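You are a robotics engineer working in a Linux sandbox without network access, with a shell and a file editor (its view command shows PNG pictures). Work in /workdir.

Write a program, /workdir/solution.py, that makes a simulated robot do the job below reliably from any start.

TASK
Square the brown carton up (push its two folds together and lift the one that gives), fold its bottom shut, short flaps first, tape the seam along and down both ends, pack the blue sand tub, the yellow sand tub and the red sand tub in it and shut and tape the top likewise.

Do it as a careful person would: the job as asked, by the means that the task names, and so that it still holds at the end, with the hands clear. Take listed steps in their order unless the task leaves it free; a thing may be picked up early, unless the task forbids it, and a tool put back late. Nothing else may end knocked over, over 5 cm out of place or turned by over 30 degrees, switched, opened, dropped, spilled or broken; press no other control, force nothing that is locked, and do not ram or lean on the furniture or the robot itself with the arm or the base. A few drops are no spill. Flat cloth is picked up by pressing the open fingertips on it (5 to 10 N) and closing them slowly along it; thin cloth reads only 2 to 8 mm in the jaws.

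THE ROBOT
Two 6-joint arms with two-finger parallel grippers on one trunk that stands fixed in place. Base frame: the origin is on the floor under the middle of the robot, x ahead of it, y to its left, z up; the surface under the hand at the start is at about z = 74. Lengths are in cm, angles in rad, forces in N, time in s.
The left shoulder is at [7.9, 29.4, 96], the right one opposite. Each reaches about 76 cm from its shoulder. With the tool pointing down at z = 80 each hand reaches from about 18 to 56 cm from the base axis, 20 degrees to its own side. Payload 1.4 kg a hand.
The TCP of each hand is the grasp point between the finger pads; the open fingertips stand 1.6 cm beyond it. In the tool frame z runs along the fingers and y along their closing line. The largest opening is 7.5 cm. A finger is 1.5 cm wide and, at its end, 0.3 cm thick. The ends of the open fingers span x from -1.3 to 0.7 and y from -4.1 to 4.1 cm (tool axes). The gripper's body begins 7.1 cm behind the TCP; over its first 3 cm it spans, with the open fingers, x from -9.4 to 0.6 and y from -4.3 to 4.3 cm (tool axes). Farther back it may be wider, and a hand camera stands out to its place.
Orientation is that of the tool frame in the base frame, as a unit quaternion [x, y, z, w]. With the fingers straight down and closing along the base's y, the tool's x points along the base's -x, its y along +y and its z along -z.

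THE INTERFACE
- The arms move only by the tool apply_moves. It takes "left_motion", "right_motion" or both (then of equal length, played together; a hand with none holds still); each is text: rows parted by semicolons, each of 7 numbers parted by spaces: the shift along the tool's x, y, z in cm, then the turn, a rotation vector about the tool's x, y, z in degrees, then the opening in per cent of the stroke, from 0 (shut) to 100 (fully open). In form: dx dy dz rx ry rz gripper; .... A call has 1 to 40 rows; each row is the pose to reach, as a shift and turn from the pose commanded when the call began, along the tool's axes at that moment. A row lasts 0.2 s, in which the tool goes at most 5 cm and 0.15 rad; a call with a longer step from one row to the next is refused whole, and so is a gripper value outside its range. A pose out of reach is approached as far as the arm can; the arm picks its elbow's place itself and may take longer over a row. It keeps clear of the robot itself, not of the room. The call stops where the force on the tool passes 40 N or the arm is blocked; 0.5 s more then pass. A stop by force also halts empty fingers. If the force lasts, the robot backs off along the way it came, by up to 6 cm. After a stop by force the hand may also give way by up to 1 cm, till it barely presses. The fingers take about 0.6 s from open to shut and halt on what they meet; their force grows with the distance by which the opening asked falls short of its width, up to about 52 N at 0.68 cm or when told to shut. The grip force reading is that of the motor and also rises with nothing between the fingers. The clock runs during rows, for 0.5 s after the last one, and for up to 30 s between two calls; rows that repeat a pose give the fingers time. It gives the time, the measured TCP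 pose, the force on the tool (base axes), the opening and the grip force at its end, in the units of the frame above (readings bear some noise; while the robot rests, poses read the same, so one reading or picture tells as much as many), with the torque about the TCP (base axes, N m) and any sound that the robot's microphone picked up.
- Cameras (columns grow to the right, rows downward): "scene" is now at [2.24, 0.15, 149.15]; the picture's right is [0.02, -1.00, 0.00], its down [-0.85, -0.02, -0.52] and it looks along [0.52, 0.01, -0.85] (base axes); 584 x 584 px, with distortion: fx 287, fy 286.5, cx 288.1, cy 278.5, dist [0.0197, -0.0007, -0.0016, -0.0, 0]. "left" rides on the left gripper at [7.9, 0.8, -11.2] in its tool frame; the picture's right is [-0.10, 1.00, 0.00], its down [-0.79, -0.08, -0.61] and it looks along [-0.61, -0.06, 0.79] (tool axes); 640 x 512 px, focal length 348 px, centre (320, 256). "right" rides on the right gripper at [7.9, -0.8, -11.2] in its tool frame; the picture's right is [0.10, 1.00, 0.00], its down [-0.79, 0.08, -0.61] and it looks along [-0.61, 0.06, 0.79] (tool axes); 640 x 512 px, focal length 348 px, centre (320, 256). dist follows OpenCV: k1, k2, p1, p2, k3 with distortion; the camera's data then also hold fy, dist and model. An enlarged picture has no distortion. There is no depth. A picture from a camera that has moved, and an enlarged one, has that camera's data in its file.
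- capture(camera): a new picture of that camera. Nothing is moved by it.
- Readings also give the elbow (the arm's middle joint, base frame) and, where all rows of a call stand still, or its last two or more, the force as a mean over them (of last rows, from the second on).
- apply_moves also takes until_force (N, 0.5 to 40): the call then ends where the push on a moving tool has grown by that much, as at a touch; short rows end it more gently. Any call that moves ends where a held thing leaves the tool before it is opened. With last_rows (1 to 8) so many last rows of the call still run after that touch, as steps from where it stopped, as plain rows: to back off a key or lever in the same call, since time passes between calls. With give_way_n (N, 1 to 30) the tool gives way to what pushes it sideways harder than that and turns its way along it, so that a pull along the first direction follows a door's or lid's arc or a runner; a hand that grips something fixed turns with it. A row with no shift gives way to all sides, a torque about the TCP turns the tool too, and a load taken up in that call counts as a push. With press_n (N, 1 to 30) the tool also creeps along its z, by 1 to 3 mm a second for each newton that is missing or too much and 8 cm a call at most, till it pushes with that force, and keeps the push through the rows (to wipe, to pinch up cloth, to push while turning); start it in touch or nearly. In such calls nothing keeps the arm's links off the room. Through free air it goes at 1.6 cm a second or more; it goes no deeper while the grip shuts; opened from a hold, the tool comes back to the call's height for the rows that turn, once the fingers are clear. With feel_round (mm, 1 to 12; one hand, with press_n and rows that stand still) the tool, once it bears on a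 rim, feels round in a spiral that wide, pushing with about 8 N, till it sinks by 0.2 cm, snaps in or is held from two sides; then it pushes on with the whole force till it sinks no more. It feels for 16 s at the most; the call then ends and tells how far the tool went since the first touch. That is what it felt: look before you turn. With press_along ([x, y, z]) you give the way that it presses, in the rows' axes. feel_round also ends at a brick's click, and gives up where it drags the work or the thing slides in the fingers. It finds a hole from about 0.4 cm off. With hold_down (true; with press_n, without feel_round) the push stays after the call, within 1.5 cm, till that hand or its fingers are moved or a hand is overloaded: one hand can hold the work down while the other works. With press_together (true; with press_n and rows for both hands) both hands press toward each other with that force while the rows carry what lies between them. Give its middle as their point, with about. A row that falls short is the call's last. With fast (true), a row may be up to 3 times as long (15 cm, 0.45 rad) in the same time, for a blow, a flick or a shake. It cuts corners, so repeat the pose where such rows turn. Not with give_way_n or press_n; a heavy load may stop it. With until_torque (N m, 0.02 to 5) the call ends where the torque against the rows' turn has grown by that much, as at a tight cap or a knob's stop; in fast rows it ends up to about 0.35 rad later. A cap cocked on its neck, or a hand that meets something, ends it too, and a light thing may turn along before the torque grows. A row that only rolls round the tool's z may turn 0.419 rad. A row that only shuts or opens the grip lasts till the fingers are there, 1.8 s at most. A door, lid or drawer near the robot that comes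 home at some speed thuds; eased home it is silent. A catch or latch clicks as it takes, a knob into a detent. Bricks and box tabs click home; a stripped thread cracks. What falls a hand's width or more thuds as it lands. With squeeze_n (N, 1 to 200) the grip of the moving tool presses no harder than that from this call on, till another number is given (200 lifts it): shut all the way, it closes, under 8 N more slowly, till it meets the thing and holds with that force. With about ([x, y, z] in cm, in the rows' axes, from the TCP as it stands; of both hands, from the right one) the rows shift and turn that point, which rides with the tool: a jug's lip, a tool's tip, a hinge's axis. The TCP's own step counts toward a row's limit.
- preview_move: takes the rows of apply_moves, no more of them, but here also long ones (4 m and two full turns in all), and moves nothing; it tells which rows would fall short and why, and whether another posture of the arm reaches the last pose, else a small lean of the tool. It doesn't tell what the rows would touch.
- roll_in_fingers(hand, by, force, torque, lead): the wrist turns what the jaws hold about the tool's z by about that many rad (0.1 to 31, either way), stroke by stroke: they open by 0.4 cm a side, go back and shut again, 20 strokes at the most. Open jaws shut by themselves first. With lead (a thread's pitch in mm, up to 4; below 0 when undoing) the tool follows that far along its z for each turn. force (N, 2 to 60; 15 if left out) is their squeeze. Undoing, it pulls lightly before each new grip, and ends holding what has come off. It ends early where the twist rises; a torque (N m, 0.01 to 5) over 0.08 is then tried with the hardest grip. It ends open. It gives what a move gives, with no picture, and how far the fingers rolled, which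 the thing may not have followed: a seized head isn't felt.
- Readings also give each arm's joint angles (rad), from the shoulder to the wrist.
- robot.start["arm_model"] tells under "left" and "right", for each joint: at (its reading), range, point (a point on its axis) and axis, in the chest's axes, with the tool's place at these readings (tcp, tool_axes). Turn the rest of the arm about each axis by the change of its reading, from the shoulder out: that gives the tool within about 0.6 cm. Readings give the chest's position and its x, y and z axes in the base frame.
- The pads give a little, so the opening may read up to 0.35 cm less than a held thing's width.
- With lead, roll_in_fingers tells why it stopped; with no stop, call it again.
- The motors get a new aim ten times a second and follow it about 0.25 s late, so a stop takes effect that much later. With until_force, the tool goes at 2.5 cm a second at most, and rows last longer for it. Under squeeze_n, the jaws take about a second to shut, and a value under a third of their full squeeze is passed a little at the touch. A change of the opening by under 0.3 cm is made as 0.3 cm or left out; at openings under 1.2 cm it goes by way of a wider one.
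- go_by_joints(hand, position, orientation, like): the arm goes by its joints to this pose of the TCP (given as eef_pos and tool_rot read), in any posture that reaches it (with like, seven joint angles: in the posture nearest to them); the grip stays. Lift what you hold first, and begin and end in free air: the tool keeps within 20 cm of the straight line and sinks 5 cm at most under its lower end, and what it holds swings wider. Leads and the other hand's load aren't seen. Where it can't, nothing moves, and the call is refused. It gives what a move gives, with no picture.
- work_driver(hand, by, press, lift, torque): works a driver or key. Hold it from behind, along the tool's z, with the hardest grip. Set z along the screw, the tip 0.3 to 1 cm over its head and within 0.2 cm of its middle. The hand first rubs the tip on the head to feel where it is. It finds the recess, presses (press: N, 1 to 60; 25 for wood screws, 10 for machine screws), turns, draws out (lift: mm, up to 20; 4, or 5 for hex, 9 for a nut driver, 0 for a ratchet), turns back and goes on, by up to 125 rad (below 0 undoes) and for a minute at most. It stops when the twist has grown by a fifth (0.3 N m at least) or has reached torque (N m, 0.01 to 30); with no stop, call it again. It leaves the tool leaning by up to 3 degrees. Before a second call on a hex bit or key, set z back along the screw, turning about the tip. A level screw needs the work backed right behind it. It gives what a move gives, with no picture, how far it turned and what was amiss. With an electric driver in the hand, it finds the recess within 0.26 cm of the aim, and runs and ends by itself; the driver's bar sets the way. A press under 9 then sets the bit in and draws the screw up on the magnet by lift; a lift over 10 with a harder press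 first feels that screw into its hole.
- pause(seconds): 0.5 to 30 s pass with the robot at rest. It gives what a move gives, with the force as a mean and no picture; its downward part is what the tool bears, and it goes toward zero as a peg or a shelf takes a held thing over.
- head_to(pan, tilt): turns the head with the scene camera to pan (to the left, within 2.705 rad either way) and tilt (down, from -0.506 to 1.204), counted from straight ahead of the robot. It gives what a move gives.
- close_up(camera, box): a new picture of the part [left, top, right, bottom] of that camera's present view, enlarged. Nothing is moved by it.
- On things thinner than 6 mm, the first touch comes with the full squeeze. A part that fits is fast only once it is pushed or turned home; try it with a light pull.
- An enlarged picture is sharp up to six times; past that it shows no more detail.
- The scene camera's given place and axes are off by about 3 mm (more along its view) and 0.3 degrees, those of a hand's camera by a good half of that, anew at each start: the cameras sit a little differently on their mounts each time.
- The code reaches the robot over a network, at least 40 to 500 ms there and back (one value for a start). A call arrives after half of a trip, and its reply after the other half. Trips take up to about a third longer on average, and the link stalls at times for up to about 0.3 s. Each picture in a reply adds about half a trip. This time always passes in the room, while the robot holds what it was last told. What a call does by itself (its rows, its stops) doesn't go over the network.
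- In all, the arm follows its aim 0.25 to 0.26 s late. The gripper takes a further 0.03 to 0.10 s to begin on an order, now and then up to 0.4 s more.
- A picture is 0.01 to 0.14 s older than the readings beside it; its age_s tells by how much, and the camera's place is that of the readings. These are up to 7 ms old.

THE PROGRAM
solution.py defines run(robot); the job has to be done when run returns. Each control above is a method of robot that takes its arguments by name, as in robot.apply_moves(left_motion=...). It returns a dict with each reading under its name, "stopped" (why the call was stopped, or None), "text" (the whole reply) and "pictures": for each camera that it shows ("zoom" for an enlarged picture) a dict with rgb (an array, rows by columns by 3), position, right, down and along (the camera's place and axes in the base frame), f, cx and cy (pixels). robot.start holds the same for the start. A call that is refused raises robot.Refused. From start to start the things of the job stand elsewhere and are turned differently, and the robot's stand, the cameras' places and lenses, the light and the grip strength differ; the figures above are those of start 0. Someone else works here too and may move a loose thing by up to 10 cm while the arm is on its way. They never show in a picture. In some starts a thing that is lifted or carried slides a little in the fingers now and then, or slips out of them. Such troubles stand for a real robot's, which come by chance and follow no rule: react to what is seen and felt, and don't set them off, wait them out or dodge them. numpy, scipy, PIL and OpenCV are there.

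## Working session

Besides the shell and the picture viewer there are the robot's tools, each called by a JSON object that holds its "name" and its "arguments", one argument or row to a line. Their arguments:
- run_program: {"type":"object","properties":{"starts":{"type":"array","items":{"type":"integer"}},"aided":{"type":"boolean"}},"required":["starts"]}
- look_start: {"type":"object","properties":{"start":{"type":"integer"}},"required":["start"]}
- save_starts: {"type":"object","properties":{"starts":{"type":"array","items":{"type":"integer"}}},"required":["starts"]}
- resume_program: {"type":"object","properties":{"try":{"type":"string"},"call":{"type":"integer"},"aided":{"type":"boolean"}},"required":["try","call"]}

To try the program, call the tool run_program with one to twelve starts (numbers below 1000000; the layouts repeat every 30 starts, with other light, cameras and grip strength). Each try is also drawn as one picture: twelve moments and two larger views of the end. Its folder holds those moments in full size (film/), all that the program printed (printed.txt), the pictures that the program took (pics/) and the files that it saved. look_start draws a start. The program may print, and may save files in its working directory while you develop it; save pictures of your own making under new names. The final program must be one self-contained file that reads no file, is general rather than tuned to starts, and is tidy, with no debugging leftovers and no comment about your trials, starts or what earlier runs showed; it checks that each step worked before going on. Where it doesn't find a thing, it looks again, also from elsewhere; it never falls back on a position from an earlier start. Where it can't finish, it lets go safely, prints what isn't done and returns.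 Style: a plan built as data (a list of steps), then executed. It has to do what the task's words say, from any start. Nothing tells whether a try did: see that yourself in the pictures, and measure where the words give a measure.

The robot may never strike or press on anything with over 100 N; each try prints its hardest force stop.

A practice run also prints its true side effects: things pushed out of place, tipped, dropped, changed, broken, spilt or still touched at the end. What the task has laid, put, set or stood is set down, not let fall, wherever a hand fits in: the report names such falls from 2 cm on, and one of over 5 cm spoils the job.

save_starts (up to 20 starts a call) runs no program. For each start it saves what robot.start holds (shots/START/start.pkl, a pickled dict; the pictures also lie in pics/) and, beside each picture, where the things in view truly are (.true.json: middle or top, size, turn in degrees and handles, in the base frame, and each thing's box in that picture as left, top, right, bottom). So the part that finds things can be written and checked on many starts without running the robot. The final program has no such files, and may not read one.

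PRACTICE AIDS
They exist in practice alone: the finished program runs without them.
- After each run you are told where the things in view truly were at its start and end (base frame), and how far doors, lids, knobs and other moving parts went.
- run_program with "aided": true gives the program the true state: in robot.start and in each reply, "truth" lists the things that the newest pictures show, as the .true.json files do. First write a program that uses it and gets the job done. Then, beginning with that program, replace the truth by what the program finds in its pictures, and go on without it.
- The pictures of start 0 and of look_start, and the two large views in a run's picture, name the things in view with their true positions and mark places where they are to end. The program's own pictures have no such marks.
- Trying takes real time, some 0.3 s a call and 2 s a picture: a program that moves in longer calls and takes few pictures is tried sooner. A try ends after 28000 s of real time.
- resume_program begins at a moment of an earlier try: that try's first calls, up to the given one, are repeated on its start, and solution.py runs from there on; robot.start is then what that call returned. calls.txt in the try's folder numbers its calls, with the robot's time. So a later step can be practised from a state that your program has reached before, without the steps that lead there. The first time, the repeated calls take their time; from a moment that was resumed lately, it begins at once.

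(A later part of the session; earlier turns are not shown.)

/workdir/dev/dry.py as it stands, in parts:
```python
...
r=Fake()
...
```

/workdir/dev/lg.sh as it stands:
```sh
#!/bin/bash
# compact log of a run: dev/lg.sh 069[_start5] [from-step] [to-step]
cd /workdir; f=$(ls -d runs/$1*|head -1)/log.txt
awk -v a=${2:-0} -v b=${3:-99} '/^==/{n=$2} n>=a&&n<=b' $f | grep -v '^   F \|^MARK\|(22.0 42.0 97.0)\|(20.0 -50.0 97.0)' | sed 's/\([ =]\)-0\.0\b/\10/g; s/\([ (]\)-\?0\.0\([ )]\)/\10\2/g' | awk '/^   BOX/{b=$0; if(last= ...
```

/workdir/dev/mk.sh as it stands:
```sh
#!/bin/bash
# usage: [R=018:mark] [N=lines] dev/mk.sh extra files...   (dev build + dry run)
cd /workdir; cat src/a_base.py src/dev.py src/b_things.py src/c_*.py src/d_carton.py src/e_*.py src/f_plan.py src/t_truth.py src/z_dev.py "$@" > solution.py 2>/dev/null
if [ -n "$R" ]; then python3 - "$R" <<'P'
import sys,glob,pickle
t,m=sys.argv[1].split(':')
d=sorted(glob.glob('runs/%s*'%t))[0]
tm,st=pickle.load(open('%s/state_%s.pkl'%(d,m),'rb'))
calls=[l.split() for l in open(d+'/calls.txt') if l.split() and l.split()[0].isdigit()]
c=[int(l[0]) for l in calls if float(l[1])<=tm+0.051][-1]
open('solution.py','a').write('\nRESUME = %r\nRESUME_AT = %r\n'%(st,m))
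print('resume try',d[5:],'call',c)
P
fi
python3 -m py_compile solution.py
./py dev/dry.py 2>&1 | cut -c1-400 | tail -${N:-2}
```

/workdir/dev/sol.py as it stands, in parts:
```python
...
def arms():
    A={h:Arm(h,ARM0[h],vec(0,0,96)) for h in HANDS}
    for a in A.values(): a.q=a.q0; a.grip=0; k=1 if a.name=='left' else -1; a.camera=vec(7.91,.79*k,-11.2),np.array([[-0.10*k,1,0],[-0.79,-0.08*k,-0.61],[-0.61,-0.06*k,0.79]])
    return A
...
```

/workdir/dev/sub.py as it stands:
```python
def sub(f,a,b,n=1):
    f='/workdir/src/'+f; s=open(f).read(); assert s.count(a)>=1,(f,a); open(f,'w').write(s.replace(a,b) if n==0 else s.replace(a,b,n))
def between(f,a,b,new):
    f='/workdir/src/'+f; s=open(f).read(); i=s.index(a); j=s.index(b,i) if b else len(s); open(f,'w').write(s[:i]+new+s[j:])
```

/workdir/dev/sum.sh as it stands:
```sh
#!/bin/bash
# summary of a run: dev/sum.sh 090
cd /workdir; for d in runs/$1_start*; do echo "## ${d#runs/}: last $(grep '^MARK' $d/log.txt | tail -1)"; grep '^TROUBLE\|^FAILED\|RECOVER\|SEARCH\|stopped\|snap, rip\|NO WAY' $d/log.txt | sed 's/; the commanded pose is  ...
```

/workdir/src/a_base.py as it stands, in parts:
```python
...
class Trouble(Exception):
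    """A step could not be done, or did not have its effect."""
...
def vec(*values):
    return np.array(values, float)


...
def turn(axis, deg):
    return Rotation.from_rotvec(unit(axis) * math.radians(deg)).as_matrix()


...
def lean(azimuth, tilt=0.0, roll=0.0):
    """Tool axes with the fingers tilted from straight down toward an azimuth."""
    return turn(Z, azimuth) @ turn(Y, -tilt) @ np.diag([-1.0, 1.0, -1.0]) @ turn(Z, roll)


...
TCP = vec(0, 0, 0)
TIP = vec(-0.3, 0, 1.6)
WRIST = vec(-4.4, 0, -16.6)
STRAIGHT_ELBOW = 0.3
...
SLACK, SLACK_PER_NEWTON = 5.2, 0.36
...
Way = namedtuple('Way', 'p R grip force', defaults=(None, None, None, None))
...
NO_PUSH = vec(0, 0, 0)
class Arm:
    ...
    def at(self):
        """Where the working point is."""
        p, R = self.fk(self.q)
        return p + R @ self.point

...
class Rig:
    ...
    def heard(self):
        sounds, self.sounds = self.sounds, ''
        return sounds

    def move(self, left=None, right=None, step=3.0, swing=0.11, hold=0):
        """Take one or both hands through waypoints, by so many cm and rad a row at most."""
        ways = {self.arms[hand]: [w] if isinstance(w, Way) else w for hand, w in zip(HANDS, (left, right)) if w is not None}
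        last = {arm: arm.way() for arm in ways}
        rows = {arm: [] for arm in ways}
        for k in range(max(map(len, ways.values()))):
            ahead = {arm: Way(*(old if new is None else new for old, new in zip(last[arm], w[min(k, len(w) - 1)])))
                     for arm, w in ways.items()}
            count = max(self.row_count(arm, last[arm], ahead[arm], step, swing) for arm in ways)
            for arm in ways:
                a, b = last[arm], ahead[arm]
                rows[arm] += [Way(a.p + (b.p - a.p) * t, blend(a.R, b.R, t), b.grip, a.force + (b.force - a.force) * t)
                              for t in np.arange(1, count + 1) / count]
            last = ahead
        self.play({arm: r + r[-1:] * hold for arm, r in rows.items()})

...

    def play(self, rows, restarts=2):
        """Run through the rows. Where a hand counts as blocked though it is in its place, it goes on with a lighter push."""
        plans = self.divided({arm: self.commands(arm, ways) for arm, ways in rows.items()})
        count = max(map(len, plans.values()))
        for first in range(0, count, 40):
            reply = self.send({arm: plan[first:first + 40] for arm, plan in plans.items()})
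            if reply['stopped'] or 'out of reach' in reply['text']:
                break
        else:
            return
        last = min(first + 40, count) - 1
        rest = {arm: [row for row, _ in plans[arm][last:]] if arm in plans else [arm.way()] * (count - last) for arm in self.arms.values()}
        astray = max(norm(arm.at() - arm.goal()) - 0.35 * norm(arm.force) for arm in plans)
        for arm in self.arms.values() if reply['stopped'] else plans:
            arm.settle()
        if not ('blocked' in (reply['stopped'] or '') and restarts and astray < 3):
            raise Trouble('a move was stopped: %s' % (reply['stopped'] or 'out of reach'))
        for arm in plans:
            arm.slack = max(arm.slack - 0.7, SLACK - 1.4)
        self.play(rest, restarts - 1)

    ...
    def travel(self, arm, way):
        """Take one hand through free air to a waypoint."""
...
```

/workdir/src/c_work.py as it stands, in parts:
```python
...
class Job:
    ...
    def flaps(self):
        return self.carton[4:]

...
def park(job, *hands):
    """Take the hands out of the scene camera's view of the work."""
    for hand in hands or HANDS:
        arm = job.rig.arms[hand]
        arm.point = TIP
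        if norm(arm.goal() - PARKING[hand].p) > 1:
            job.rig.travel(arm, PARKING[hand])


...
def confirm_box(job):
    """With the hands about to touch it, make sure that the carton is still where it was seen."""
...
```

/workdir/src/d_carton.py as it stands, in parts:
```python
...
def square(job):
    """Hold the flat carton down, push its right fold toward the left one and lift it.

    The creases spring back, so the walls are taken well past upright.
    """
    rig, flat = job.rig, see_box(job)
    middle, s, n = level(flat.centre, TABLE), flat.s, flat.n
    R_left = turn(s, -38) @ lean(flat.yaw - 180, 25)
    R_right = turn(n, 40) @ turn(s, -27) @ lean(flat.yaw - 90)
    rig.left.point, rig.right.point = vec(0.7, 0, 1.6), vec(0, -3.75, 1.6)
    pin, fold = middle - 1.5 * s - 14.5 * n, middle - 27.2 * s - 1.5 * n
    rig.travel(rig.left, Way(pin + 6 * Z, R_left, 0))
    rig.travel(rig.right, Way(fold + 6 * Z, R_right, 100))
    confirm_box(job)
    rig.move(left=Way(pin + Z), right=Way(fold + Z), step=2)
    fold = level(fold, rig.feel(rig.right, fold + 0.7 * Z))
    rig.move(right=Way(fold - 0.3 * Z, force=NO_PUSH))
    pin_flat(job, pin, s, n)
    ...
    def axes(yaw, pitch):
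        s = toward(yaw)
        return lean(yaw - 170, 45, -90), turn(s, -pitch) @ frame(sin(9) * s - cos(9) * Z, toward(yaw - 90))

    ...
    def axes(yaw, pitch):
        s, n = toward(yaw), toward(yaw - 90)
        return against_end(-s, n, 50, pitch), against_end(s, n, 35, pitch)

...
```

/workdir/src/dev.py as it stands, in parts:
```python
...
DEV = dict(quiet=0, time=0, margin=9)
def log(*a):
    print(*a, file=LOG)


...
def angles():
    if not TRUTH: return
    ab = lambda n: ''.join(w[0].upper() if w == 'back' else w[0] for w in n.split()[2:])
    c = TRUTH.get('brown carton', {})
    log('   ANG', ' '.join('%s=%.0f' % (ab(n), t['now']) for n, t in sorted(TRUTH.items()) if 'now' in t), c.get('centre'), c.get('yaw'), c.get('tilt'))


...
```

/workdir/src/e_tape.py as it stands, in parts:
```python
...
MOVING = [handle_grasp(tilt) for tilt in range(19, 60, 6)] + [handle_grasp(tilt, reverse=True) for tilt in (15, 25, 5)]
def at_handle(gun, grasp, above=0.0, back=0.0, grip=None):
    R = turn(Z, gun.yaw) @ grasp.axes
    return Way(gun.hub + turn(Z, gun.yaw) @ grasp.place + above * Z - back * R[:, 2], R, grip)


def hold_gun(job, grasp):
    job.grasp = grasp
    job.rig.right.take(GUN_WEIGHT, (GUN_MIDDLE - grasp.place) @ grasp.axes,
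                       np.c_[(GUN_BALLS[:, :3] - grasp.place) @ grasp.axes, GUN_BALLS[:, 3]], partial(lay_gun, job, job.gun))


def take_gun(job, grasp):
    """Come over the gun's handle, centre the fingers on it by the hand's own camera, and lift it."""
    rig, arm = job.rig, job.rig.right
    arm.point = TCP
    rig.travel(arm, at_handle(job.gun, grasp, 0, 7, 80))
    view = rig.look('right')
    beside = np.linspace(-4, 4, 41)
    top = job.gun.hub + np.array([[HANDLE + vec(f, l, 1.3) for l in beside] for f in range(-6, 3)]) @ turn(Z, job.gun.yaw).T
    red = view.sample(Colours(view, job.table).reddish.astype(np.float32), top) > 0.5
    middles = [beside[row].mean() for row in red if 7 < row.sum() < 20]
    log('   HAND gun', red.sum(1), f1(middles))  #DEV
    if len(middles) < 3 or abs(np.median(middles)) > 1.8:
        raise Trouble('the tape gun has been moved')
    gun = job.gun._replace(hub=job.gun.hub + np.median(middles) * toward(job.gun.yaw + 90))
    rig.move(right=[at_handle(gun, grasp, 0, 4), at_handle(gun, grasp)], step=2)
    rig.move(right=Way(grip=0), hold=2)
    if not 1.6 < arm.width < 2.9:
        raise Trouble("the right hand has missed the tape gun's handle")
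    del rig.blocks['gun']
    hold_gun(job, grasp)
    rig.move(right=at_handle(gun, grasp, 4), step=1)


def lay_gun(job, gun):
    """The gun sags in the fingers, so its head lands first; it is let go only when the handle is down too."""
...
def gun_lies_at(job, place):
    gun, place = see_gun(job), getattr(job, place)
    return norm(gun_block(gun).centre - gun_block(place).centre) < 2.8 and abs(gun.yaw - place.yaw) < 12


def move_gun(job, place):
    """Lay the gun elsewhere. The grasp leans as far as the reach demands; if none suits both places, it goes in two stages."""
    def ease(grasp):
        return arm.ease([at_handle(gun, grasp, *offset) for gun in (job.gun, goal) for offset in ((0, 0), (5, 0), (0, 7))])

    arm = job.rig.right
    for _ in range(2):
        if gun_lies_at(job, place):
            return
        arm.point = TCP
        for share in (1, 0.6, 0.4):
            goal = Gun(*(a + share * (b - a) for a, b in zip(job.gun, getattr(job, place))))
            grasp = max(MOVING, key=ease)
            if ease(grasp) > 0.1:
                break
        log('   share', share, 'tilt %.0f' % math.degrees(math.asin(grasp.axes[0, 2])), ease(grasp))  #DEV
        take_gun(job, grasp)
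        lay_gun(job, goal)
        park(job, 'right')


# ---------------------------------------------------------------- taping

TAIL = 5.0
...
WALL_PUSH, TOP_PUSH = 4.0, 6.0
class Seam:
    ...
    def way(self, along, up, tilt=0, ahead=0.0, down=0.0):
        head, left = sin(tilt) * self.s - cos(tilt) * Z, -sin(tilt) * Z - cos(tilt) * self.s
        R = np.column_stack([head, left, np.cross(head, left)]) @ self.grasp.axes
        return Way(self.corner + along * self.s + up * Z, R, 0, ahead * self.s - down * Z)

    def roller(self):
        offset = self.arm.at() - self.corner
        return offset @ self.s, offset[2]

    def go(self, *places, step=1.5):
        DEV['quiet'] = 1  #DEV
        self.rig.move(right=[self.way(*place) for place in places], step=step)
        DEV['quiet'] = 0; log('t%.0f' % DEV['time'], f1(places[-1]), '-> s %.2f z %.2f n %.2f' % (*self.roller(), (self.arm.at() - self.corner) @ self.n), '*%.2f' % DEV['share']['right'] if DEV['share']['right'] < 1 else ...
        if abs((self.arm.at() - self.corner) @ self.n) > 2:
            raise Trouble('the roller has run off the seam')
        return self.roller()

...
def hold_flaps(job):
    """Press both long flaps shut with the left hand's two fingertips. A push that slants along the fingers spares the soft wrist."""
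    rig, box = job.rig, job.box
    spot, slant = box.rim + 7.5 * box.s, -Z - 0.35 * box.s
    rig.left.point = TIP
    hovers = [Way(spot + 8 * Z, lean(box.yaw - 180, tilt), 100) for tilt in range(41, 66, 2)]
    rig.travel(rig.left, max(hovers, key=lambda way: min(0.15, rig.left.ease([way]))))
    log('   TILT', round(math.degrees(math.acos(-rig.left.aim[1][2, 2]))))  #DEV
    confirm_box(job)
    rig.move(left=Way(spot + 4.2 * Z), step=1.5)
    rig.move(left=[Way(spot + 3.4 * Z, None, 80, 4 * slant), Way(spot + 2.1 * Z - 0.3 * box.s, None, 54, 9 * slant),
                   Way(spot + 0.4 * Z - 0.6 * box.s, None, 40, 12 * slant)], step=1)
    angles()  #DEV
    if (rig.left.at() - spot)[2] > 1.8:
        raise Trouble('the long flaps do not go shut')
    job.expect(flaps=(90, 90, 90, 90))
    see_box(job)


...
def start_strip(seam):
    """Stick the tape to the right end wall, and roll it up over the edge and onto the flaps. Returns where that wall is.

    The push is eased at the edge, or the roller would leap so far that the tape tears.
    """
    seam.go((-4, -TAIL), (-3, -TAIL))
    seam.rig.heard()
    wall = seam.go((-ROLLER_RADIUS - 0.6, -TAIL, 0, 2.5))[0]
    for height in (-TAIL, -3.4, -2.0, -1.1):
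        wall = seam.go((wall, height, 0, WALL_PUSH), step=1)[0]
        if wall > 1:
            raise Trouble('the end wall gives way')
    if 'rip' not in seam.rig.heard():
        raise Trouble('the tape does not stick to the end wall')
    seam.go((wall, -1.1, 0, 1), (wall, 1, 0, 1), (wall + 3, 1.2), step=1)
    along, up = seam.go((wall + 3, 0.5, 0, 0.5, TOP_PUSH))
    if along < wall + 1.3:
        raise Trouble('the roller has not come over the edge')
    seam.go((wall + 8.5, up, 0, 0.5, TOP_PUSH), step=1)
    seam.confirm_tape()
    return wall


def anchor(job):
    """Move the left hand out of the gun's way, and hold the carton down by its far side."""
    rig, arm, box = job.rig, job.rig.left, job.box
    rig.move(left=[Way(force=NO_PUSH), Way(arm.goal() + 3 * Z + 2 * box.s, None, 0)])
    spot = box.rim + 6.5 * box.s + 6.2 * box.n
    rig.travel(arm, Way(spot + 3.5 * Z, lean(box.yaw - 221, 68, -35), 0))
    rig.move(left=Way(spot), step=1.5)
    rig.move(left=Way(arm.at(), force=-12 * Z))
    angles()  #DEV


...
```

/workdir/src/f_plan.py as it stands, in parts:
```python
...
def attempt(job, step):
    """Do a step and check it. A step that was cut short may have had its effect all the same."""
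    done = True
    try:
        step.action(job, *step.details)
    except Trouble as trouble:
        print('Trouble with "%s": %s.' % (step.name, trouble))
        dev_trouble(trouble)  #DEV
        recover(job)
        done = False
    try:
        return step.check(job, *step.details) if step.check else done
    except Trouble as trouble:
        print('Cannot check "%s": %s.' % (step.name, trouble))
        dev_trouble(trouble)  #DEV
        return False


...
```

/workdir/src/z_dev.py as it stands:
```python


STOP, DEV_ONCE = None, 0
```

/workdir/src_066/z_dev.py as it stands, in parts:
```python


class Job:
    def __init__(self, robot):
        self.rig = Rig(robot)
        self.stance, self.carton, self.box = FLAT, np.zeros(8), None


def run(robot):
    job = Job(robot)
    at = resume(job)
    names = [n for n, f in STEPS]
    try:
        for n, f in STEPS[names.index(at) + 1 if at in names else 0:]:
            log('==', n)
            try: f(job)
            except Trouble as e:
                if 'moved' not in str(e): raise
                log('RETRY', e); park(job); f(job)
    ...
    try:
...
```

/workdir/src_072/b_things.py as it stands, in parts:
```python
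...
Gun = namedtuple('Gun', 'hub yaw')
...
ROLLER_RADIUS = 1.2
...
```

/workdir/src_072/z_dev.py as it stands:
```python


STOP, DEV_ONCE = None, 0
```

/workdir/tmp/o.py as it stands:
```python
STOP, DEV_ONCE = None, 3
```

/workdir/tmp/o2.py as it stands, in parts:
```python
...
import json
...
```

```bash
cd /workdir && cat > tmp/e.py <<'E'
from sub import *
# restarts
sub('a_base.py','def move(self, left=None, right=None, step=3.0, swing=0.11, hold=0):','def move(self, left=None, right=None, step=3.0, swing=0.11, hold=0, restarts=2):')
sub('a_base.py','self.play({arm: r + r[-1:] * hold for arm, r in rows.items()})','self.play({arm: r + r[-1:] * hold for arm, r in rows.items()}, restarts)')
sub('a_base.py','def play(self, rows, restarts=2):','def play(self, rows, restarts):')
sub('a_base.py','''        rest = {arm: [row for row, _ in plans[arm][last:]] if arm in plans else [arm.way()] * (count - last) for arm in self.arms.values()}
''','''        rest = {hand: [row for row, _ in plans[arm][last:]] if arm in plans else arm.way() for hand, arm in self.arms.items()}
''')
sub('a_base.py','''            arm.slack = max(arm.slack - 0.7, SLACK - 1.4)
        self.play(rest, restarts - 1)''','''            arm.slack = max(arm.slack - 0.6, SLACK - 1.2)
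        self.move(**rest, step=1.5, restarts=restarts - 1)''')
sub('f_plan.py','''    done = True
    try:
        step.action''','''    done = True
    job.rig.left.slack = job.rig.right.slack = SLACK
    try:
        step.action''')
# holding the flaps
between('e_tape.py','    spot, slant = box.rim + 7.5 * box.s','    angles()  #DEV\n    if (rig.left.at() - spot)','''    arm, spot = rig.left, box.rim + 9 * box.s
    arm.point = TIP_EDGE

    def tips(above, grip, push=0):
        """The more upright the hand, the less it lags; it leans as far as the reach demands."""
        ways = [Way(spot + above * Z, lean(box.yaw - 180, tilt), grip, -push * (Z + 0.3 * box.s)) for tilt in range(39, 66, 2)]
        return max(ways, key=lambda way: arm.ease([way]))

    rig.travel(arm, tips(7, 100))
    confirm_box(job)
    rig.move(left=tips(3.9, 100), step=1.5)
    log('   TILT', round(math.degrees(math.acos(-tips(0.3, 40).R[2, 2]))))  #DEV
    rig.move(left=[tips(3.1, 80, 4), tips(1.9, 54, 9), tips(0.3, 40, 12)], step=1)
''')
sub('e_tape.py','''    rig, box = job.rig, job.box
    arm, spot = rig.left, box.rim + 9 * box.s
''','''    rig, arm, box = job.rig, job.rig.left, job.box
    spot = box.rim + 9 * box.s
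''')
sub('e_tape.py','if (rig.left.at() - spot)[2] > 1.8:','if (arm.at() - spot)[2] > 1.3:')
sub('e_tape.py','''    rig.move(left=[Way(force=NO_PUSH), Way(arm.goal() + 3 * Z + 2 * box.s, None, 0)])
    spot = box.rim + 6.5''','''    arm.point = TIP
    rig.move(left=[Way(force=NO_PUSH), Way(arm.goal() + 3 * Z + 2 * box.s, None, 0)])
    spot = box.rim + 6.5''')
sub('a_base.py','TIP = vec(-0.3, 0, 1.6)\n','TIP, TIP_EDGE = vec(-0.3, 0, 1.6), vec(0.7, 0, 1.6)\n')
sub('d_carton.py','rig.left.point, rig.right.point = vec(0.7, 0, 1.6), vec(0, -3.75, 1.6)','rig.left.point, rig.right.point = TIP_EDGE, vec(0, -3.75, 1.6)')
# climbing
between('e_tape.py','    for height in (-TAIL, -3.4, -2.0, -1.1):','    seam.go((wall, -1.1, 0, 1), (wall, 1, 0, 1)','''    for places in ((-TAIL, 0), (-3.4, 0)), ((-2, 0), (-1.1, 0), (-1.4, 1), (-1.4, 2)):
        sounds = ''
        for height, extra in places:
            if extra and 'rip' in sounds:
                break
            wall = seam.go((wall, height, 0, WALL_PUSH + extra), step=1)[0]
            sounds += seam.rig.heard()
        if wall > 1 or 'rip' not in sounds:
            raise Trouble('the tape does not stick to the end wall')
''')
# rolled pick-up
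sub('e_tape.py','''def hold_gun(job, grasp):''','''def rolled(grasp, roll):
    return grasp._replace(axes=turn(X, roll) @ grasp.axes)


def hold_gun(job, grasp):''')
sub('e_tape.py','''def take_gun(job, grasp):
    """Come over the gun's handle, centre the fingers on it by the hand's own camera, and lift it."""
    rig, arm = job.rig, job.rig.right
    arm.point = TCP
    rig.travel(arm, at_handle(job.gun, grasp, 0, 7, 80))''','''def take_gun(job, grasp, roll=0):
    """Come over the gun's handle, centre the fingers on it by the hand's own camera, and lift it.

    A hand that is rolled about the handle reaches farther; the gun turns flat between the fingers as they shut.
    """
    rig, arm, reach = job.rig, job.rig.right, rolled(grasp, roll)
    arm.point = TCP
    rig.travel(arm, at_handle(job.gun, reach, 0, 7, 80))''')
sub('e_tape.py','[at_handle(gun, grasp, 0, 4), at_handle(gun, grasp)], step=2)','[at_handle(gun, reach, 0, 4), at_handle(gun, reach)], step=2)')
sub('e_tape.py','if not 1.6 < arm.width < 2.9:','if not 1.6 < arm.width < 3.2:')
sub('e_tape.py','rig.move(right=at_handle(gun, grasp, 4), step=1)','rig.move(right=at_handle(gun, reach, 4), step=1)')
between('e_tape.py','    def ease(grasp):\n        return arm.ease([at_handle','        lay_gun(job, goal)\n        park','''    def ease(grasp):
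        ends = (job.gun, rolled(grasp, roll)), (goal, grasp)
        return arm.ease([at_handle(*end, *offset) for end in ends for offset in ((0, 0), (5, 0), (0, 7))])

    arm = job.rig.right
    for _ in range(2):
        if gun_lies_at(job, place):
            return
        arm.point = TCP
        for roll, share in product((0, 20, -20), (1, 0.6, 0.4)):
            goal = Gun(*(a + share * (b - a) for a, b in zip(job.gun, getattr(job, place))))
            grasp = max(MOVING, key=ease)
            if ease(grasp) > 0.1:
                break
        else:
            raise Trouble('the tape gun is out of reach')
        log('   share', share, 'roll', roll, 'tilt %.0f' % math.degrees(math.asin(grasp.axes[0, 2])), ease(grasp))  #DEV
        take_gun(job, grasp, roll)
        if roll:
            arm.put_back = partial(lay_gun, job, goal)
''')
E
PYTHONPATH=dev ./py tmp/e.py; grep -n "find_lid\|find_tub" dev/dry.py; grep -h "share" runs/088*/log.txt runs/090*/log.txt | awk '{print $2, $NF<0.1?"low":"ok"}' | sort | uniq -c; W=200 dev/lg.sh 090_start11 23 26 | grep -v "ANG\|BOX" | head -40
```

```text
101:  find_lid=lambda v,c,m,h,z,x,y:vec(np.mean(x),np.mean(y),z),angles=lambda:0,mark=mark,glance=lambda *a:(g['DEV']['rig'].scene,Col(0,0),0),
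      1 0.4 low
      1 0.6 ok
     29 1 ok
== 23 lay the gun ready for the top
   GUN 52.7 -46.0 yaw 53.5 misfit 0.11
   SEEN red tape gun (51.2 -49.6) err (-0.4 -0.1) 0.5
   GUN 52.7 -45.9 yaw 53.4 misfit 0.10
   SEEN red tape gun (51.2 -49.6) err (-0.4 -0.1) 0.4
== 24 turn the carton for taping its top
t1140 l (42.5 -3.3 83.9) e(-0.2 0.2 0.1) w0.0 
t1143 r (40.0 -35.7 84.4) e(-0.1 -0.2 -0.1) w0.0 
   CONFIRM (0 -0.1 0.1 -0.1) misfit 0.07 gain 0.00
t1146 l (43.0 -9.3 80.4) e(0 0.2 0.2) F(0 -5.0 0)lag 3.1*1.00 w0.0 r (42.8 -32.4 80.4) e(0.1 -0.5 0.1) F(0 5.0 0)lag 3.3*1.00 w0.0 
   WALLS [11.8 12. ]
t1147 l (43.0 -9.1 80.4) e(0 0.0 0.2) F(0 -5.0 0)lag 3.0*1.00 w0.0 r (42.8 -32.9 80.4) e(0 0 0) F(0 5.0 0)lag 2.9*1.00 w0.0 
t1151 l (38.0 -14.6 80.4) e(0.5 0.2 0.4) F(3.3 -3.8 0)lag 4.2*1.00 w0.0 r (53.6 -32.5 80.4) e(0.1 -0.7 -0.1) F(-3.3 3.8 0)lag 3.6*1.00 w0.0 
   CARTON (47.6 -22.9 79.2) yaw 123 roll -0 pitch 0 a 89
t1152 l (37.3 -15.7 80.4) e(0.5 0.2 0.4) F(3.7 -3.4 0)lag 4.1*1.00 w0.0 r (54.7 -31.9 80.4) e(0.2 -0.6 0) F(-3.7 3.4 0)lag 3.4*1.00 w0.0 
   CARTON (47.9 -22.7 79.2) yaw 131 roll -0 pitch 0 a 89
t1155 l (32.5 -12.0 83.9) e(0.1 0 -0.2) w0.0 r (54.3 -37.2 83.0) e(-0.2 0.1 -0.7) w0.0 
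== 25 tape the top
   GUN 52.7 -46.0 yaw 53.4 misfit 0.10
   SEEN red tape gun (51.2 -49.6) err (-0.4 -0.1) 0.4
t1175 r (47.4 -57.4 83.4) e(-0.1 -0.2 0.2) w6.0 
   HAND gun [11 11 12 12 12 12 12 12 12] (0.2 0.2 0.1 0.1 0.1 0.1 0.1 0.1 0.1)
t1177 r (48.4 -55.9 76.6) e(0.1 0 0.3) w6.0 
t1178 r (48.4 -55.9 76.6) e(0.1 0 0.3) w2.2 
t1180 r (48.4 -55.9 80.6) e(0.1 0.2 -0.1) w2.2 
t1187 l (42.7 -17.3 92.4) e(-0.2 -0.1 0.1) w7.5 
   TILT 41
   CONFIRM (0 0.2 -0.6 1.6) misfit 0.09 gain 0.01
t1188 l (42.7 -17.3 88.6) e(0 -0.2 0.7) w7.5 
t1191 l (43.1 -17.7 84.8) e(-0.2 0.1 0) F(2.8 -3.1 -12.0)lag 7.3*1.00 w3.0 
t1194 r (58.7 -35.1 82.8) e(1.4 -0.7 11.2) w0.0 stopped in row 8 (right hand): the held thing left the tool; the commanded pose is now the measured one
TROUBLE a move was stopped: stopped in row 8 (right hand): the held thing left the tool; the commanded pose is now the measured one [('tape', 2086), ('see_roller', 1995), ('travel', 498), ('move', 358
   BENT 0
t1196 l (42.4 -17.2 90.8) e(-0.1 0.3 -1.3) w3.0 
t1197 l (41.7 -16.5 93.1) e(-0.4 0.5 -2.1) w3.0 
t1198 l (41.0 -15.7 95.4) e(-0.3 0.4 -2.1) w3.0 
   RENEW left (0 0.0 0) 
   RENEW right (0 0.0 -0.2) 
   COVER [-200.  -18.   -8.   -3.]
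   COVER [-5. -3. -2. 23.]
```

```bash
cd /workdir && cat > tmp/e.py <<'E'
from sub import *
between('e_tape.py','def start_strip(seam):','    seam.go((wall, -1.1, 0, 1), (wall, 1, 0, 1)','''def stick_to_wall(seam, *heights):
    """Roll up the right end wall through these heights, and press harder at the last till the tape is heard to unroll."""
    for push in (WALL_PUSH, WALL_PUSH + 1, WALL_PUSH + 2):
        for height in heights if push == WALL_PUSH else heights[-1:]:
            if seam.go((seam.roller()[0], height, 0, push), step=1)[0] > 1:
                raise Trouble('the end wall gives way')
        if 'rip' in seam.rig.heard():
            return True
    return False


def start_strip(seam):
    """Stick the tape to the right end wall, and roll it up over the edge and onto the flaps. Returns where that wall is.

    The push is eased at the edge, or the roller would leap so far that the tape tears.
    """
    seam.go((-4, -TAIL), (-3, -TAIL))
    seam.rig.heard()
    seam.go((-ROLLER_RADIUS - 0.6, -TAIL, 0, 2.5))
    if not stick_to_wall(seam, -TAIL):
        raise Trouble('the tape does not stick to the end wall')
    seam.go((seam.roller()[0], -3.4, 0, WALL_PUSH), step=1)
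    seam.rig.heard()
    stick_to_wall(seam, -2, -1.2)
    wall = seam.roller()[0]
''')
E
PYTHONPATH=dev ./py tmp/e.py; sed -i 's/  find_lid=lambda v,c,m,h,z,x,y:vec(np.mean(x),np.mean(y),z),/  find_lid=lambda v,c,m,h,z,x,y:vec(np.mean(x),np.mean(y),z),find_tub=lambda v,m,l:l,/' dev/dry.py; grep -n "class Col" -A4 dev/dry.py | cut -c1-250; N=6 dev/mk.sh tmp/o.py
```

```text
89:class Col:
90-    def __init__(s,v,t): s.reddish=s.red=s.blue=s.yellow=s.light=np.zeros((9,9))
91-g['View'].sample=lambda s,im,P:np.tile((np.abs(np.arange(41)-20)<6)*1.,(9,1))
92-def widths(f,hand,w):
93-    def h(job,*a):
   margin 0.35 
== 17 pack the blue tub
   direct blue -1.3
   pass blue left (49.5 13.7 78.6) (38.5 0.0 78.2) 2.0846186549759507
t495 l (49.5 13.7 83.6) e(0.0 0.0 -0.0) w7.5 
DRY FAIL AttributeError("'Col' object has no attribute 'bluish'") [('run', 2271), ('attempt', 2250), ('pack', 1827), ('fetch_tub', 1815), ('h', 95), ('take_tub', 1746)]
```

```bash
cd /workdir && sed -i 's/s.reddish=s.red=/s.bluish=s.yellowish=s.reddish=s.red=/' dev/dry.py; N=3 dev/mk.sh tmp/o.py; cat dev/mc.sh; sed -n 60,125p dev/dry.py | cut -c1-260
```

```text
   margin 0.24 
The carton is packed and taped.
DRY OK arms gap 1.7 time 898 cpu 22.8
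#!/bin/bash
# Monte Carlo dry runs: dev/mc.sh first last  (layout = seed % 30); prints only troubles
cd /workdir; mkdir -p /tmp/mc; seq $1 $2 | xargs -P$(nproc) -I{} bash -c 'SEED={} L=$(({} % 30)) ./py dev/dry.py > /tmp/mc/{}.txt 2>&1'
for s in $(seq $1 $2); do awk -v s=$s -v B=${B:-6} '/^==/{n=$2} /BENT/&&$2>B{o=o" ["n": "$0"]"} /^DRY FAIL|Error/{o=o" ["n": "$0"]"} /arms gap/&&$3<1.2&&!/DRY/{if(!(n in g))o=o" ["n": gap "$3" "$4"]";g[n]=1} END{if(o)print s":"o}' /tmp/mc/$s.txt | sed 's/  */ /g' | cut -c1-420; done
    for c in LAY['tubs']:
        if RNG.random()<.3:
            for _ in range(50):
                p=np.array(LAY['tubs'][c][:2])+RNG.uniform(3,10)*g['toward'](RNG.uniform(0,360))[:2]
                if min(np.hypot(*(p-np.array(LAY['tubs'][o][:2]))) for o in LAY['tubs'] if o!=c)>5.5 and np.abs((p-LAY['tray'][:2])@g['turn'](Z,LAY['tray'][2])[:2,:2]).max()<7: LAY['tubs'][c]=vec(*p,76); break
    def noisy(f,dyaw,sd):
        def h(job,*a):
            f(job,*a); job.expect(box=Box(job.box.centre+vec(*RNG.normal(0,sd,2),0),job.box.yaw+RNG.normal(dyaw,2.5)))
        return h
    def cal(job,hand):
        a=job.rig.arms[hand]; a.dq=np.radians(RNG.normal(0,1,6)*(.8,.8,.8,2.5,2.5,2.5)); a.dp=RNG.normal(0,1,3)*(1.2,.5,.5); a.reckon_aim()
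    NY={'square':(0,.7),'stand':(-3,.9),'swivel':(0,.9),'lay_down':(0,1.3),'fold_long_flap':(0,.3)}
    g['PLAN'][:]=[st._replace(action=noisy(st.action,*NY[st.action.__name__])) if st.action.__name__ in NY else st for st in g['PLAN']]
def see_box(job,stances=(),scan=()):
    if job.box is None: job.expect(box=Box(vec(*LAY['flat'][:2],74),LAY['flat'][2]+180))
    if sys._getframe(1).f_code.co_name=='route': return Box(job.box.centre+vec(*eval(os.environ.get('LAG','0,1')),0),job.box.yaw+(-7 if job.box.yaw>120 else 7))
    return job.box
GUN=[float(x) for x in os.environ.get('GUN','%f,%f,0'%(65+D[0],-54+D[1])).split(',')]
if NOISE and 'GUN' not in os.environ: GUN=[GUN[0]+RNG.normal(0,1.5),GUN[1]+RNG.normal(0,1.5),RNG.normal(-3,5)]
def see_gun(job):
    job.gun=job.gun or g['Gun'](vec(*GUN[:2],76.9),GUN[2]); job.rig.blocks['gun']=g['gun_block'](job.gun); return job.gun
def see_tub(job,c):
    if c not in job.rig.blocks: job.rig.blocks[c]=g['tub_block'](g['level'](LAY['tubs'][c],78.6))
    return job.rig.blocks[c].centre+2.1*Z
def feel(rig,arm,place):
    rig.move(**{arm.name:g['Way'](place-Z)}); return place[2]
g['Rig'].feel=feel; g['Rig'].heard=lambda s:'rip snap'; g['Seam'].confirm_tape=lambda s:0
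def see_roller(job):
    seam=g['Seam'](job); job.rig.travel(seam.arm,seam.way(-5.5,-2)); T=g['TAPING']; g['hold_gun'](job,T._replace(axes=g['turn'](g['Y'],float(os.environ.get('SAG',0)))@T.axes))
class Col:
    def __init__(s,v,t): s.bluish=s.yellowish=s.reddish=s.red=s.blue=s.yellow=s.light=np.zeros((9,9))
g['View'].sample=lambda s,im,P:np.tile((np.abs(np.arange(41)-20)<6)*1.,(9,1))
def widths(f,hand,w):
    def h(job,*a):
        k=hand or a[0].name; g['DEV']['width']={k:w}
        try: return f(job,*a)
        finally: g['DEV']['width']={}
    return h
def mark(j,n):
    print('   margin %.2f'%g['DEV']['margin'],g['DEV']['margin_q'] if g['DEV']['margin']<.12 else ''); print('   BENT',*g['DEV']['bent']) if g['DEV'].get('bent',(0,))[0]>3 else 0; g['DEV'].update(margin=9,bent=(0,)); return n==g['STOP']
g.update(see_table=see_table,see_tray=see_tray,see_box=see_box,see_gun=see_gun,see_tub=see_tub,confirm_box=lambda job:0,see_roller=see_roller,Colours=Col,fit_arm=lambda *a:9,
  find_lid=lambda v,c,m,h,z,x,y:vec(np.mean(x),np.mean(y),z),find_tub=lambda v,m,l:l,angles=lambda:0,mark=mark,glance=lambda *a:(g['DEV']['rig'].scene,Col(0,0),0),
  pinch_board=widths(g['pinch_board'],None,.2),take_tub=widths(g['take_tub'],None,5),take_gun=widths(g['take_gun'],'right',2.2))
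g['PLAN'][:]=[st._replace(check=None) for st in g['PLAN']]
if not os.environ.get('CAL'): g['PLAN'][1:3]=[st._replace(action=cal if NOISE else lambda *a:0) for st in g['PLAN'][1:3]]
if 'Seam' in g:
    real=g['Seam'].roller
    def roller(m):
        a,u=real(m); F=m.arm.force; fs=F@m.s; E=2*g['END']
        if fs>2: return (-1.2,u) if u<.4 else (1.0,1.2)
        if F[2]<-2: return (a,1.2) if a<E+.4 else (E+1.2,-1.5)
        if fs<-2: return E+1.2,u
        return a,u
    g['Seam'].roller=roller
g['DEV']['dry']=True
t=time.time()
try: g['run'](r); print('DRY OK arms gap %.1f'%r.gap,'time',round(r.now['time']),'cpu %.1f'%(time.time()-t))
except Exception as e: print('DRY FAIL',repr(e),[(f.name,f.lineno) for f in traceback.extract_tb(e.__traceback__)][1:])
pickle.dump(ALL,open('/tmp/dry/rows.pkl','wb'))
```

```bash
cd /workdir && time dev/mc.sh 1 30; nproc; grep -h TILT /tmp/mc/*.txt | sort | uniq -c; R=090_start17:11 dev/mk.sh tmp/o.py
```

```text
2
     59    TILT 39
      1    TILT 41
resume try 090_start17 call 334
The carton is packed and taped.
DRY OK arms gap 2.3 time 617 cpu 22.9
real	6m15.128s
user	12m9.355s
sys	0m1.851s
```

```bash
cd /workdir && echo "STOP, DEV_ONCE = 12, 3" > tmp/o2.py && R=090_start17:11 dev/mk.sh tmp/o2.py
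```

```text
resume try 090_start17 call 334
   margin 0.12 
DRY OK arms gap 3.2 time 92 cpu 2.1
```

{"name": "resume_program", "arguments": {
  "try": "090_start17",
  "call": 334,
  "aided": true
}}

```text
start 17: the program ran to its end; ended at 965 s after 65 calls; force stops 0; side effects: none; picture: runs/092_start17/film.png
truly, at the start (base frame, cm): blue sand tub middle [49.8, 7.0, 76.5], turned -88.0 degrees; brown carton inside top [49.9, -22.3, 81.8], turned -105.0 degrees; yellow sand tub middle [55.7, -0.9, 76.5], turned -51.0 degrees; red sand tub middle [58.8, 8.5, 76.5], turned -81.0 degrees; brown carton left bottom flap middle [47.0, -17.9, 74.8], turned to 0.0 degrees (shut 90.0, open 0.0); brown carton front bottom flap middle [45.7, -21.2, 74.2], turned to 0.0 degrees (shut 90.0, open 0.0); brown carton back bottom flap middle [41.7, -35.6, 75.1], turned to 0.0 degrees (shut 90.0, open 0.0); brown carton left wall middle [55.2, -20.1, 74.8], turned to 2.0 degrees (shut 90.0, open 0.0); brown carton back wall middle [50.3, -38.0, 75.1], turned to 178.0 degrees (shut 90.0, open 0.0); folded yellow t-shirt middle [56.8, 30.8, 77.1], turned -89.0 degrees; folded yellow t-shirt middle [57.9, 30.1, 75.0], turned -91.0 degrees; order tray middle [55.2, 4.0, 74.6], turned -69.0 degrees; brown carton left top flap middle [63.3, -22.3, 74.8], turned to 0.0 degrees (shut 90.0, open 0.0); brown carton front top flap middle [62.8, -25.8, 74.2], turned to 0.0 degrees (shut 90.0, open 0.0)
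truly, at the end (base frame, cm): brown carton middle [45.9, -28.2, 86.6], turned -43.0 degrees; blue sand tub middle [49.8, 7.0, 76.5], turned -88.0 degrees; brown carton inside top [51.1, -22.7, 91.1], turned -43.0 degrees; yellow sand tub middle [56.2, -0.1, 76.5], turned -51.0 degrees; red sand tub middle [58.8, 8.5, 76.5], turned -81.0 degrees; brown carton front bottom flap middle [48.5, -25.5, 91.7], turned to 90.2 degrees (shut 90.0, open 0.0); brown carton front top flap middle [45.9, -28.2, 77.8], turned to 0.9 degrees (shut 90.0, open 0.0); red tape gun middle [52.8, -50.2, 76.9], turned 50.0 degrees; brown carton left bottom flap middle [45.9, -17.8, 91.3], turned to 90.0 degrees (shut 90.0, open 0.0); folded yellow t-shirt middle [56.8, 30.8, 77.1], turned -89.0 degrees; brown carton left wall middle [43.2, -15.1, 86.6], turned to 88.5 degrees (shut 90.0, open 0.0); brown carton right bottom flap middle [56.7, -27.8, 91.3], turned to 90.6 degrees (shut 90.0, open 0.0); folded yellow t-shirt middle [57.9, 30.1, 75.0], turned -91.0 degrees
truly, parts that move: brown carton left bottom flap turns from 90 (shut) to 0 (open) degrees: 0 at the start, 0 to 90 on the way, 90 at the end; brown carton front bottom flap turns from 90 (shut) to 0 (open) degrees: 0 at the start, 0 to 90.3 on the way, 90.2 at the end; brown carton back bottom flap turns from 90 (shut) to 0 (open) degrees: 0 at the start, 0 to 90.3 on the way, 90.3 at the end; brown carton left wall turns from 90 (shut) to 0 (open) degrees: 2 at the start, 2 to 88.6 on the way, 88.5 at the end; brown carton back wall turns from 90 (shut) to 0 (open) degrees: 178 at the start, 91.4 to 178 on the way, 91.5 at the end; brown carton left top flap turns from 90 (shut) to 0 (open) degrees: 0 at the start, 0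 to 0 on the way, 0 at the end; brown carton front top flap turns from 90 (shut) to 0 (open) degrees: 0 at the start, 0 to 1 on the way, 0.9 at the end; brown carton right bottom flap turns from 90 (shut) to 0 (open) degrees: 90.7 at the start, 90.6 to 90.7 on the way, 90.6 at the end
```

```bash
cd /workdir && W=200 dev/lg.sh 092 12 12 | grep -v "^   BOX\|SEEN\|GUN\|ANG" | sed -n 6,60p
```

```text
t847 r (51.1 -56.7 80.6) e(-0.1 0.2 -0.2) w2.2 
t854 l (44.5 -16.1 98.7) e(-0.1 0.1 0.1) w7.5 
   CONFIRM (0 0.0 -0.1 -0.3) misfit 0.09 gain 0.00
t857 l (44.5 -16.1 95.6) e(0 -0.1 0.1) w7.5 
   TILT 41
t860 l (44.5 -16.1 92.0) e(0.1 -0.1 -0.2) F(2.5 -2.6 -12.0)lag 9.1*1.00 w2.9 
t872 r (62.2 -34.8 90.0) e(0.1 -0.3 0.5) w2.2 
   ROLLER (-7.8 -0.2 0.1) misfit 0.09
t876 (-3.0 -5.0) -> s -2.93 z -5.23 n 0.06  
t878 (-1.8 -5.0 0 2.5) -> s -1.49 z -4.99 n -0.02  
t879 (-1.5 -5.0 0 4.0) -> s -1.28 z -5.01 n 0.04  rip
t881 (-1.3 -3.4 0 4.0) -> s -1.25 z -3.40 n -0.09  rip
t882 (-1.2 -2.0 0 4.0) -> s -1.26 z -1.78 n -0.05  rip
t883 (-1.3 -1.2 0 4.0) -> s -1.26 z -1.02 n -0.06  
t886 (1.7 1.2) -> s 1.88 z 1.05 n 0.08  
t888 (1.7 0.5 0 0.5 6.0) -> s 1.93 z 0.66 n -0.14  rip
t890 (7.2 0.7 0 0.5 6.0) -> s 6.75 z 0.61 n 0.03  rip
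t893 l (43.7 -15.2 95.7) e(0.1 -0.1 -0.2) w0.0 
t896 l (50.5 -13.7 95.2) e(0.1 0.3 0.3) w0.0 
t898 l (50.5 -13.7 91.7) e(0 0.1 1.1) w0.0 
t900 l (50.5 -13.6 92.8) e(0 0.1 -0.5) F(0 0.0 -12.0)lag 8.1*0.80 w0.0 
t902 (11.1 0.6 -18.3 0.3 6.0) -> s 11.16 z 0.65 n 0.03  rip
t904 (15.4 0.6 -36.7 0.3 6.0) -> s 15.41 z 0.67 n -0.07  rip
t906 (19.6 0.7 -55.0 0.3 6.0) -> s 19.70 z 0.57 n -0.13  rip
t908 (20.1 0.6 -55.0 0 4.5) -> s 19.94 z 0.64 n -0.13  
t909 (20.6 0.6 -55.0 0 4.5) -> s 20.29 z 0.66 n -0.25  rip
t910 (21.1 0.6 -55.0 0 4.5) -> s 20.77 z 0.62 n -0.28  
t911 (21.6 0.6 -55.0 0 4.5) -> s 21.20 z 0.62 n -0.33  
t912 (22.1 0.6 -55.0 0 4.5) -> s 22.02 z 0.60 n -0.07  
t914 (22.6 0.6 -55.0 0 4.5) -> s 23.93 z -2.03 n -0.31  
t916 (23.9 -1.8 -55.0 -2.0 1.5) -> s 23.11 z -2.09 n -0.92  
t917 (23.1 -1.8 -55.0 -4.0 1.0) -> s 22.47 z -2.01 n -0.74  rip
t919 (22.5 -5.3 -55.0 -4.0) -> s 22.40 z -4.79 n -0.07  rip
t921 (22.5 -5.3 -46.0 -2.5) -> s 22.37 z -5.09 n 0.17  
t922 (22.5 -5.3 -41.0 -2.5) -> s 22.36 z -5.18 n 0.33  
t923 (22.5 -5.3 -38.0 -2.5) -> s 22.44 z -5.11 n 0.32  snap
t925 (24.0 -5.3 -43.0) -> s 23.98 z -5.32 n -0.01  
t928 l (52.6 -11.5 95.8) e(-0.2 0.1 -0.3) w0.0 
t938 (25.5 2.6 -43.0) -> s 25.42 z 2.70 n 0.08  
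t947 r (50.9 -58.0 94.4) e(0 0.1 0.3) w2.2 
t949 r (49.4 -57.0 81.7) e(0.1 0 0.4) w2.2 
t951 r (49.4 -57.0 77.2) e(0 -0.1 0.4) w2.2 
t955 r (49.6 -56.9 76.6) e(0 0 0.2) w6.0 
t956 r (47.7 -59.0 83.2) e(0 0.2 -0.4) w6.0 
   COVER [71. 72. 72. 75.]
   COVER [28. 30. 33. 40.]
   BENT 1.1 l (52.4 -10.0 96.1) [0.47, 1.2, 0.42, 0.71, 0.59, 0.03]
```

```bash
cd /workdir && W=150 dev/lg.sh 090_start11 23 26 | grep -v "ANG\|BOX" | sed -n 41,52p; awk '$2>1196 && $2<1235' runs/090_start11/calls.txt | tr '\n' ';'
```

```text
FAILED 25 tape the top
== 23 lay the gun ready for the top
   GUN 58.3 -52.0 yaw 67.7 misfit 0.16
   SEEN red tape gun (57.7 -55.9) err (-0.5 -0.1) 0.7
   share 0.4 tilt 31 -0.5868167367351973
TROUBLE the right hand cannot reach its place [('move_gun', 1930), ('take_gun', 1876), ('travel', 495), ('closest', 205)]
   BENT 25.4 r (55.4 -66.0 82.6) [-0.68, 1.31, 0.42, 1.1, 1.06, -1.79]
   GUN 58.3 -52.0 yaw 67.8 misfit 0.16
   SEEN red tape gun (57.8 -55.9) err (-0.4 -0.1) 0.8
FAILED 23 lay the gun ready for the top
579 1196.9 s apply_moves;580 1197.8 s apply_moves;581 1204.5 s apply_moves;582 1205.3 s go_by_joints;583 1210.1 s apply_moves;584 1210.9 s go_by_joints;585 1211.0 s capture;586 1211.1 s close_up;587 1211.7 s close_up;588 1211.9 s capture;589 1212.0 s close_up;590 1213.0 s capture;591 1213.1 s close_up;592 1222.7 s close_up;593 1222.9 s capture;594 1223.0 s close_up;
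```

```bash
cd /workdir && echo "STOP, DEV_ONCE = 26, 3" > tmp/o2.py && R=090_start11:24 dev/mk.sh tmp/o2.py; echo "RESUME_AT = 22" >> solution.py
```

```text
resume try 090_start11 call 558
   margin 0.29 
DRY OK arms gap 3.2 time 116 cpu 2.6
```

{"name": "resume_program", "arguments": {
  "try": "090_start11",
  "call": 589,
  "aided": true
}}

```text
start 11: the program ran to its end; ended at 1294 s after 18 calls; force stops 0; side effects: none; picture: runs/093_start11/film.png
truly, at the start (base frame, cm): blue sand tub middle [47.7, 8.3, 76.5], turned -96.0 degrees; brown carton inside top [42.8, -21.9, 81.8], turned -97.0 degrees; yellow sand tub middle [52.6, -0.2, 76.5], turned -58.0 degrees; red sand tub middle [56.9, 8.7, 76.5], turned -89.0 degrees; brown carton left bottom flap middle [39.2, -18.0, 74.8], turned to 0.0 degrees (shut 90.0, open 0.0); brown carton front bottom flap middle [38.4, -21.4, 74.2], turned to 0.0 degrees (shut 90.0, open 0.0); brown carton left wall middle [47.7, -18.9, 74.8], turned to 2.0 degrees (shut 90.0, open 0.0); brown carton back bottom flap middle [36.7, -36.3, 75.1], turned to 0.0 degrees (shut 90.0, open 0.0); folded yellow t-shirt middle [51.8, 30.8, 77.1], turned -89.0 degrees; brown carton back wall middle [45.6, -37.3, 75.1], turned to 178.0 degrees (shut 90.0, open 0.0); folded yellow t-shirt middle [52.9, 30.1, 75.0], turned -91.0 degrees; brown carton left top flap middle [56.1, -19.9, 74.8], turned to 0.0 degrees (shut 90.0, open 0.0); brown carton front top flap middle [56.1, -23.4, 74.2], turned to 0.0 degrees (shut 90.0, open 0.0); order tray middle [52.7, 4.6, 74.6], turned -77.0 degrees; brown carton back top flap middle [54.4, -38.3, 75.1], turned to 0.0 degrees (shut 90.0, open 0.0)
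truly, at the end (base frame, cm): blue sand tub middle [48.4, -22.3, 76.4], turned -29.0 degrees; yellow sand tub middle [42.8, -18.2, 76.8], turned 50.0 degrees; red sand tub middle [51.9, -28.3, 76.8], turned -114.0 degrees; brown carton back top flap middle [44.7, -26.3, 86.7], turned to 51.1 degrees (shut 90.0, open 0.0); brown carton back wall middle [42.5, -28.3, 79.2], turned to 91.1 degrees (shut 90.0, open 0.0); folded yellow t-shirt middle [51.8, 30.8, 77.1], turned -89.0 degrees; folded yellow t-shirt middle [52.9, 30.1, 75.0], turned -91.0 degrees; brown carton right top flap middle [53.0, -28.6, 84.1], turned to 87.9 degrees (shut 90.0, open 0.0); brown carton left top flap middle [43.3, -17.5, 84.1], turned to 87.8 degrees (shut 90.0, open 0.0); brown carton right wall middle [55.6, -31.5, 79.2], turned to 88.9 degrees (shut 90.0, open 0.0); red tape gun middle [58.2, -55.8, 76.9], turned 67.0 degrees; brown carton left wall middle [40.7, -14.7, 79.2], turned to 88.9 degrees (shut 90.0, open 0.0); brown carton front top flap middle [51.6, -19.8, 86.7], turned to 50.9 degrees (shut 90.0, open 0.0)
truly, parts that move: brown carton left bottom flap turns from 90 (shut) to 0 (open) degrees: 0 at the start, 0 to 145.9 on the way, 89.7 at the end; brown carton front bottom flap turns from 90 (shut) to 0 (open) degrees: 0 at the start, -35.1 to 90.3 on the way, 90 at the end; brown carton left wall turns from 90 (shut) to 0 (open) degrees: 2 at the start, 2 to 135 on the way, 88.9 at the end; brown carton back bottom flap turns from 90 (shut) to 0 (open) degrees: 0 at the start, -19.3 to 90.3 on the way, 90 at the end; brown carton back wall turns from 90 (shut) to 0 (open) degrees: 178 at the start, 45 to 178 on the way, 91.1 at the end; brown carton left top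 flap turns from 90 (shut) to 0 (open) degrees: 0 at the start, 0 to 125.1 on the way, 87.8 at the end; brown carton front top flap turns from 90 (shut) to 0 (open) degrees: 0 at the start, -21.3 to 90.3 on the way, 50.9 at the end; brown carton back top flap turns from 90 (shut) to 0 (open) degrees: 0 at the start, -34.1 to 90.3 on the way, 51.1 at the end
Trouble with "lay the gun ready for the top": the tape gun is out of reach.
Trouble with "lay the gun ready for the top": the tape gun is out of reach.
Trouble with "lay the gun ready for the top": the tape gun is out of reach.
```

```bash
cd /workdir && W=170 dev/lg.sh 093 23 23 | grep -v "^   BOX\|ANG" | head -50; dev/sum.sh 093
```

```text
== 23 lay the gun ready for the top
   GUN 58.3 -52.0 yaw 67.8 misfit 0.16
   SEEN red tape gun (57.8 -55.9) err (-0.4 -0.1) 0.8
TROUBLE the tape gun is out of reach [('move_gun', 1958)]
   BENT
   GUN 58.3 -52.0 yaw 67.7 misfit 0.16
   SEEN red tape gun (57.7 -55.9) err (-0.5 -0.1) 0.7
FAILED 23 lay the gun ready for the top
== 23 lay the gun ready for the top
   GUN 58.3 -52.0 yaw 67.8 misfit 0.16
   SEEN red tape gun (57.7 -55.9) err (-0.5 -0.1) 0.8
TROUBLE the tape gun is out of reach [('move_gun', 1958)]
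   BENT
   GUN 58.3 -52.0 yaw 67.9 misfit 0.16
   SEEN red tape gun (57.7 -55.9) err (-0.5 -0.1) 0.9
FAILED 23 lay the gun ready for the top
== 23 lay the gun ready for the top
   GUN 58.3 -52.0 yaw 67.7 misfit 0.16
   SEEN red tape gun (57.7 -55.9) err (-0.5 -0.1) 0.7
TROUBLE the tape gun is out of reach [('move_gun', 1958)]
   BENT
   GUN 58.3 -52.0 yaw 67.9 misfit 0.16
   SEEN red tape gun (57.8 -55.9) err (-0.4 -0.1) 0.9
FAILED 23 lay the gun ready for the top
## 093_start11: last 
TROUBLE the tape gun is out of reach [('move_gun', 1958)]
FAILED 23 lay the gun ready for the top
TROUBLE the tape gun is out of reach [('move_gun', 1958)]
FAILED 23 lay the gun ready for the top
TROUBLE the tape gun is out of reach [('move_gun', 1958)]
FAILED 23 lay the gun ready for the top
```

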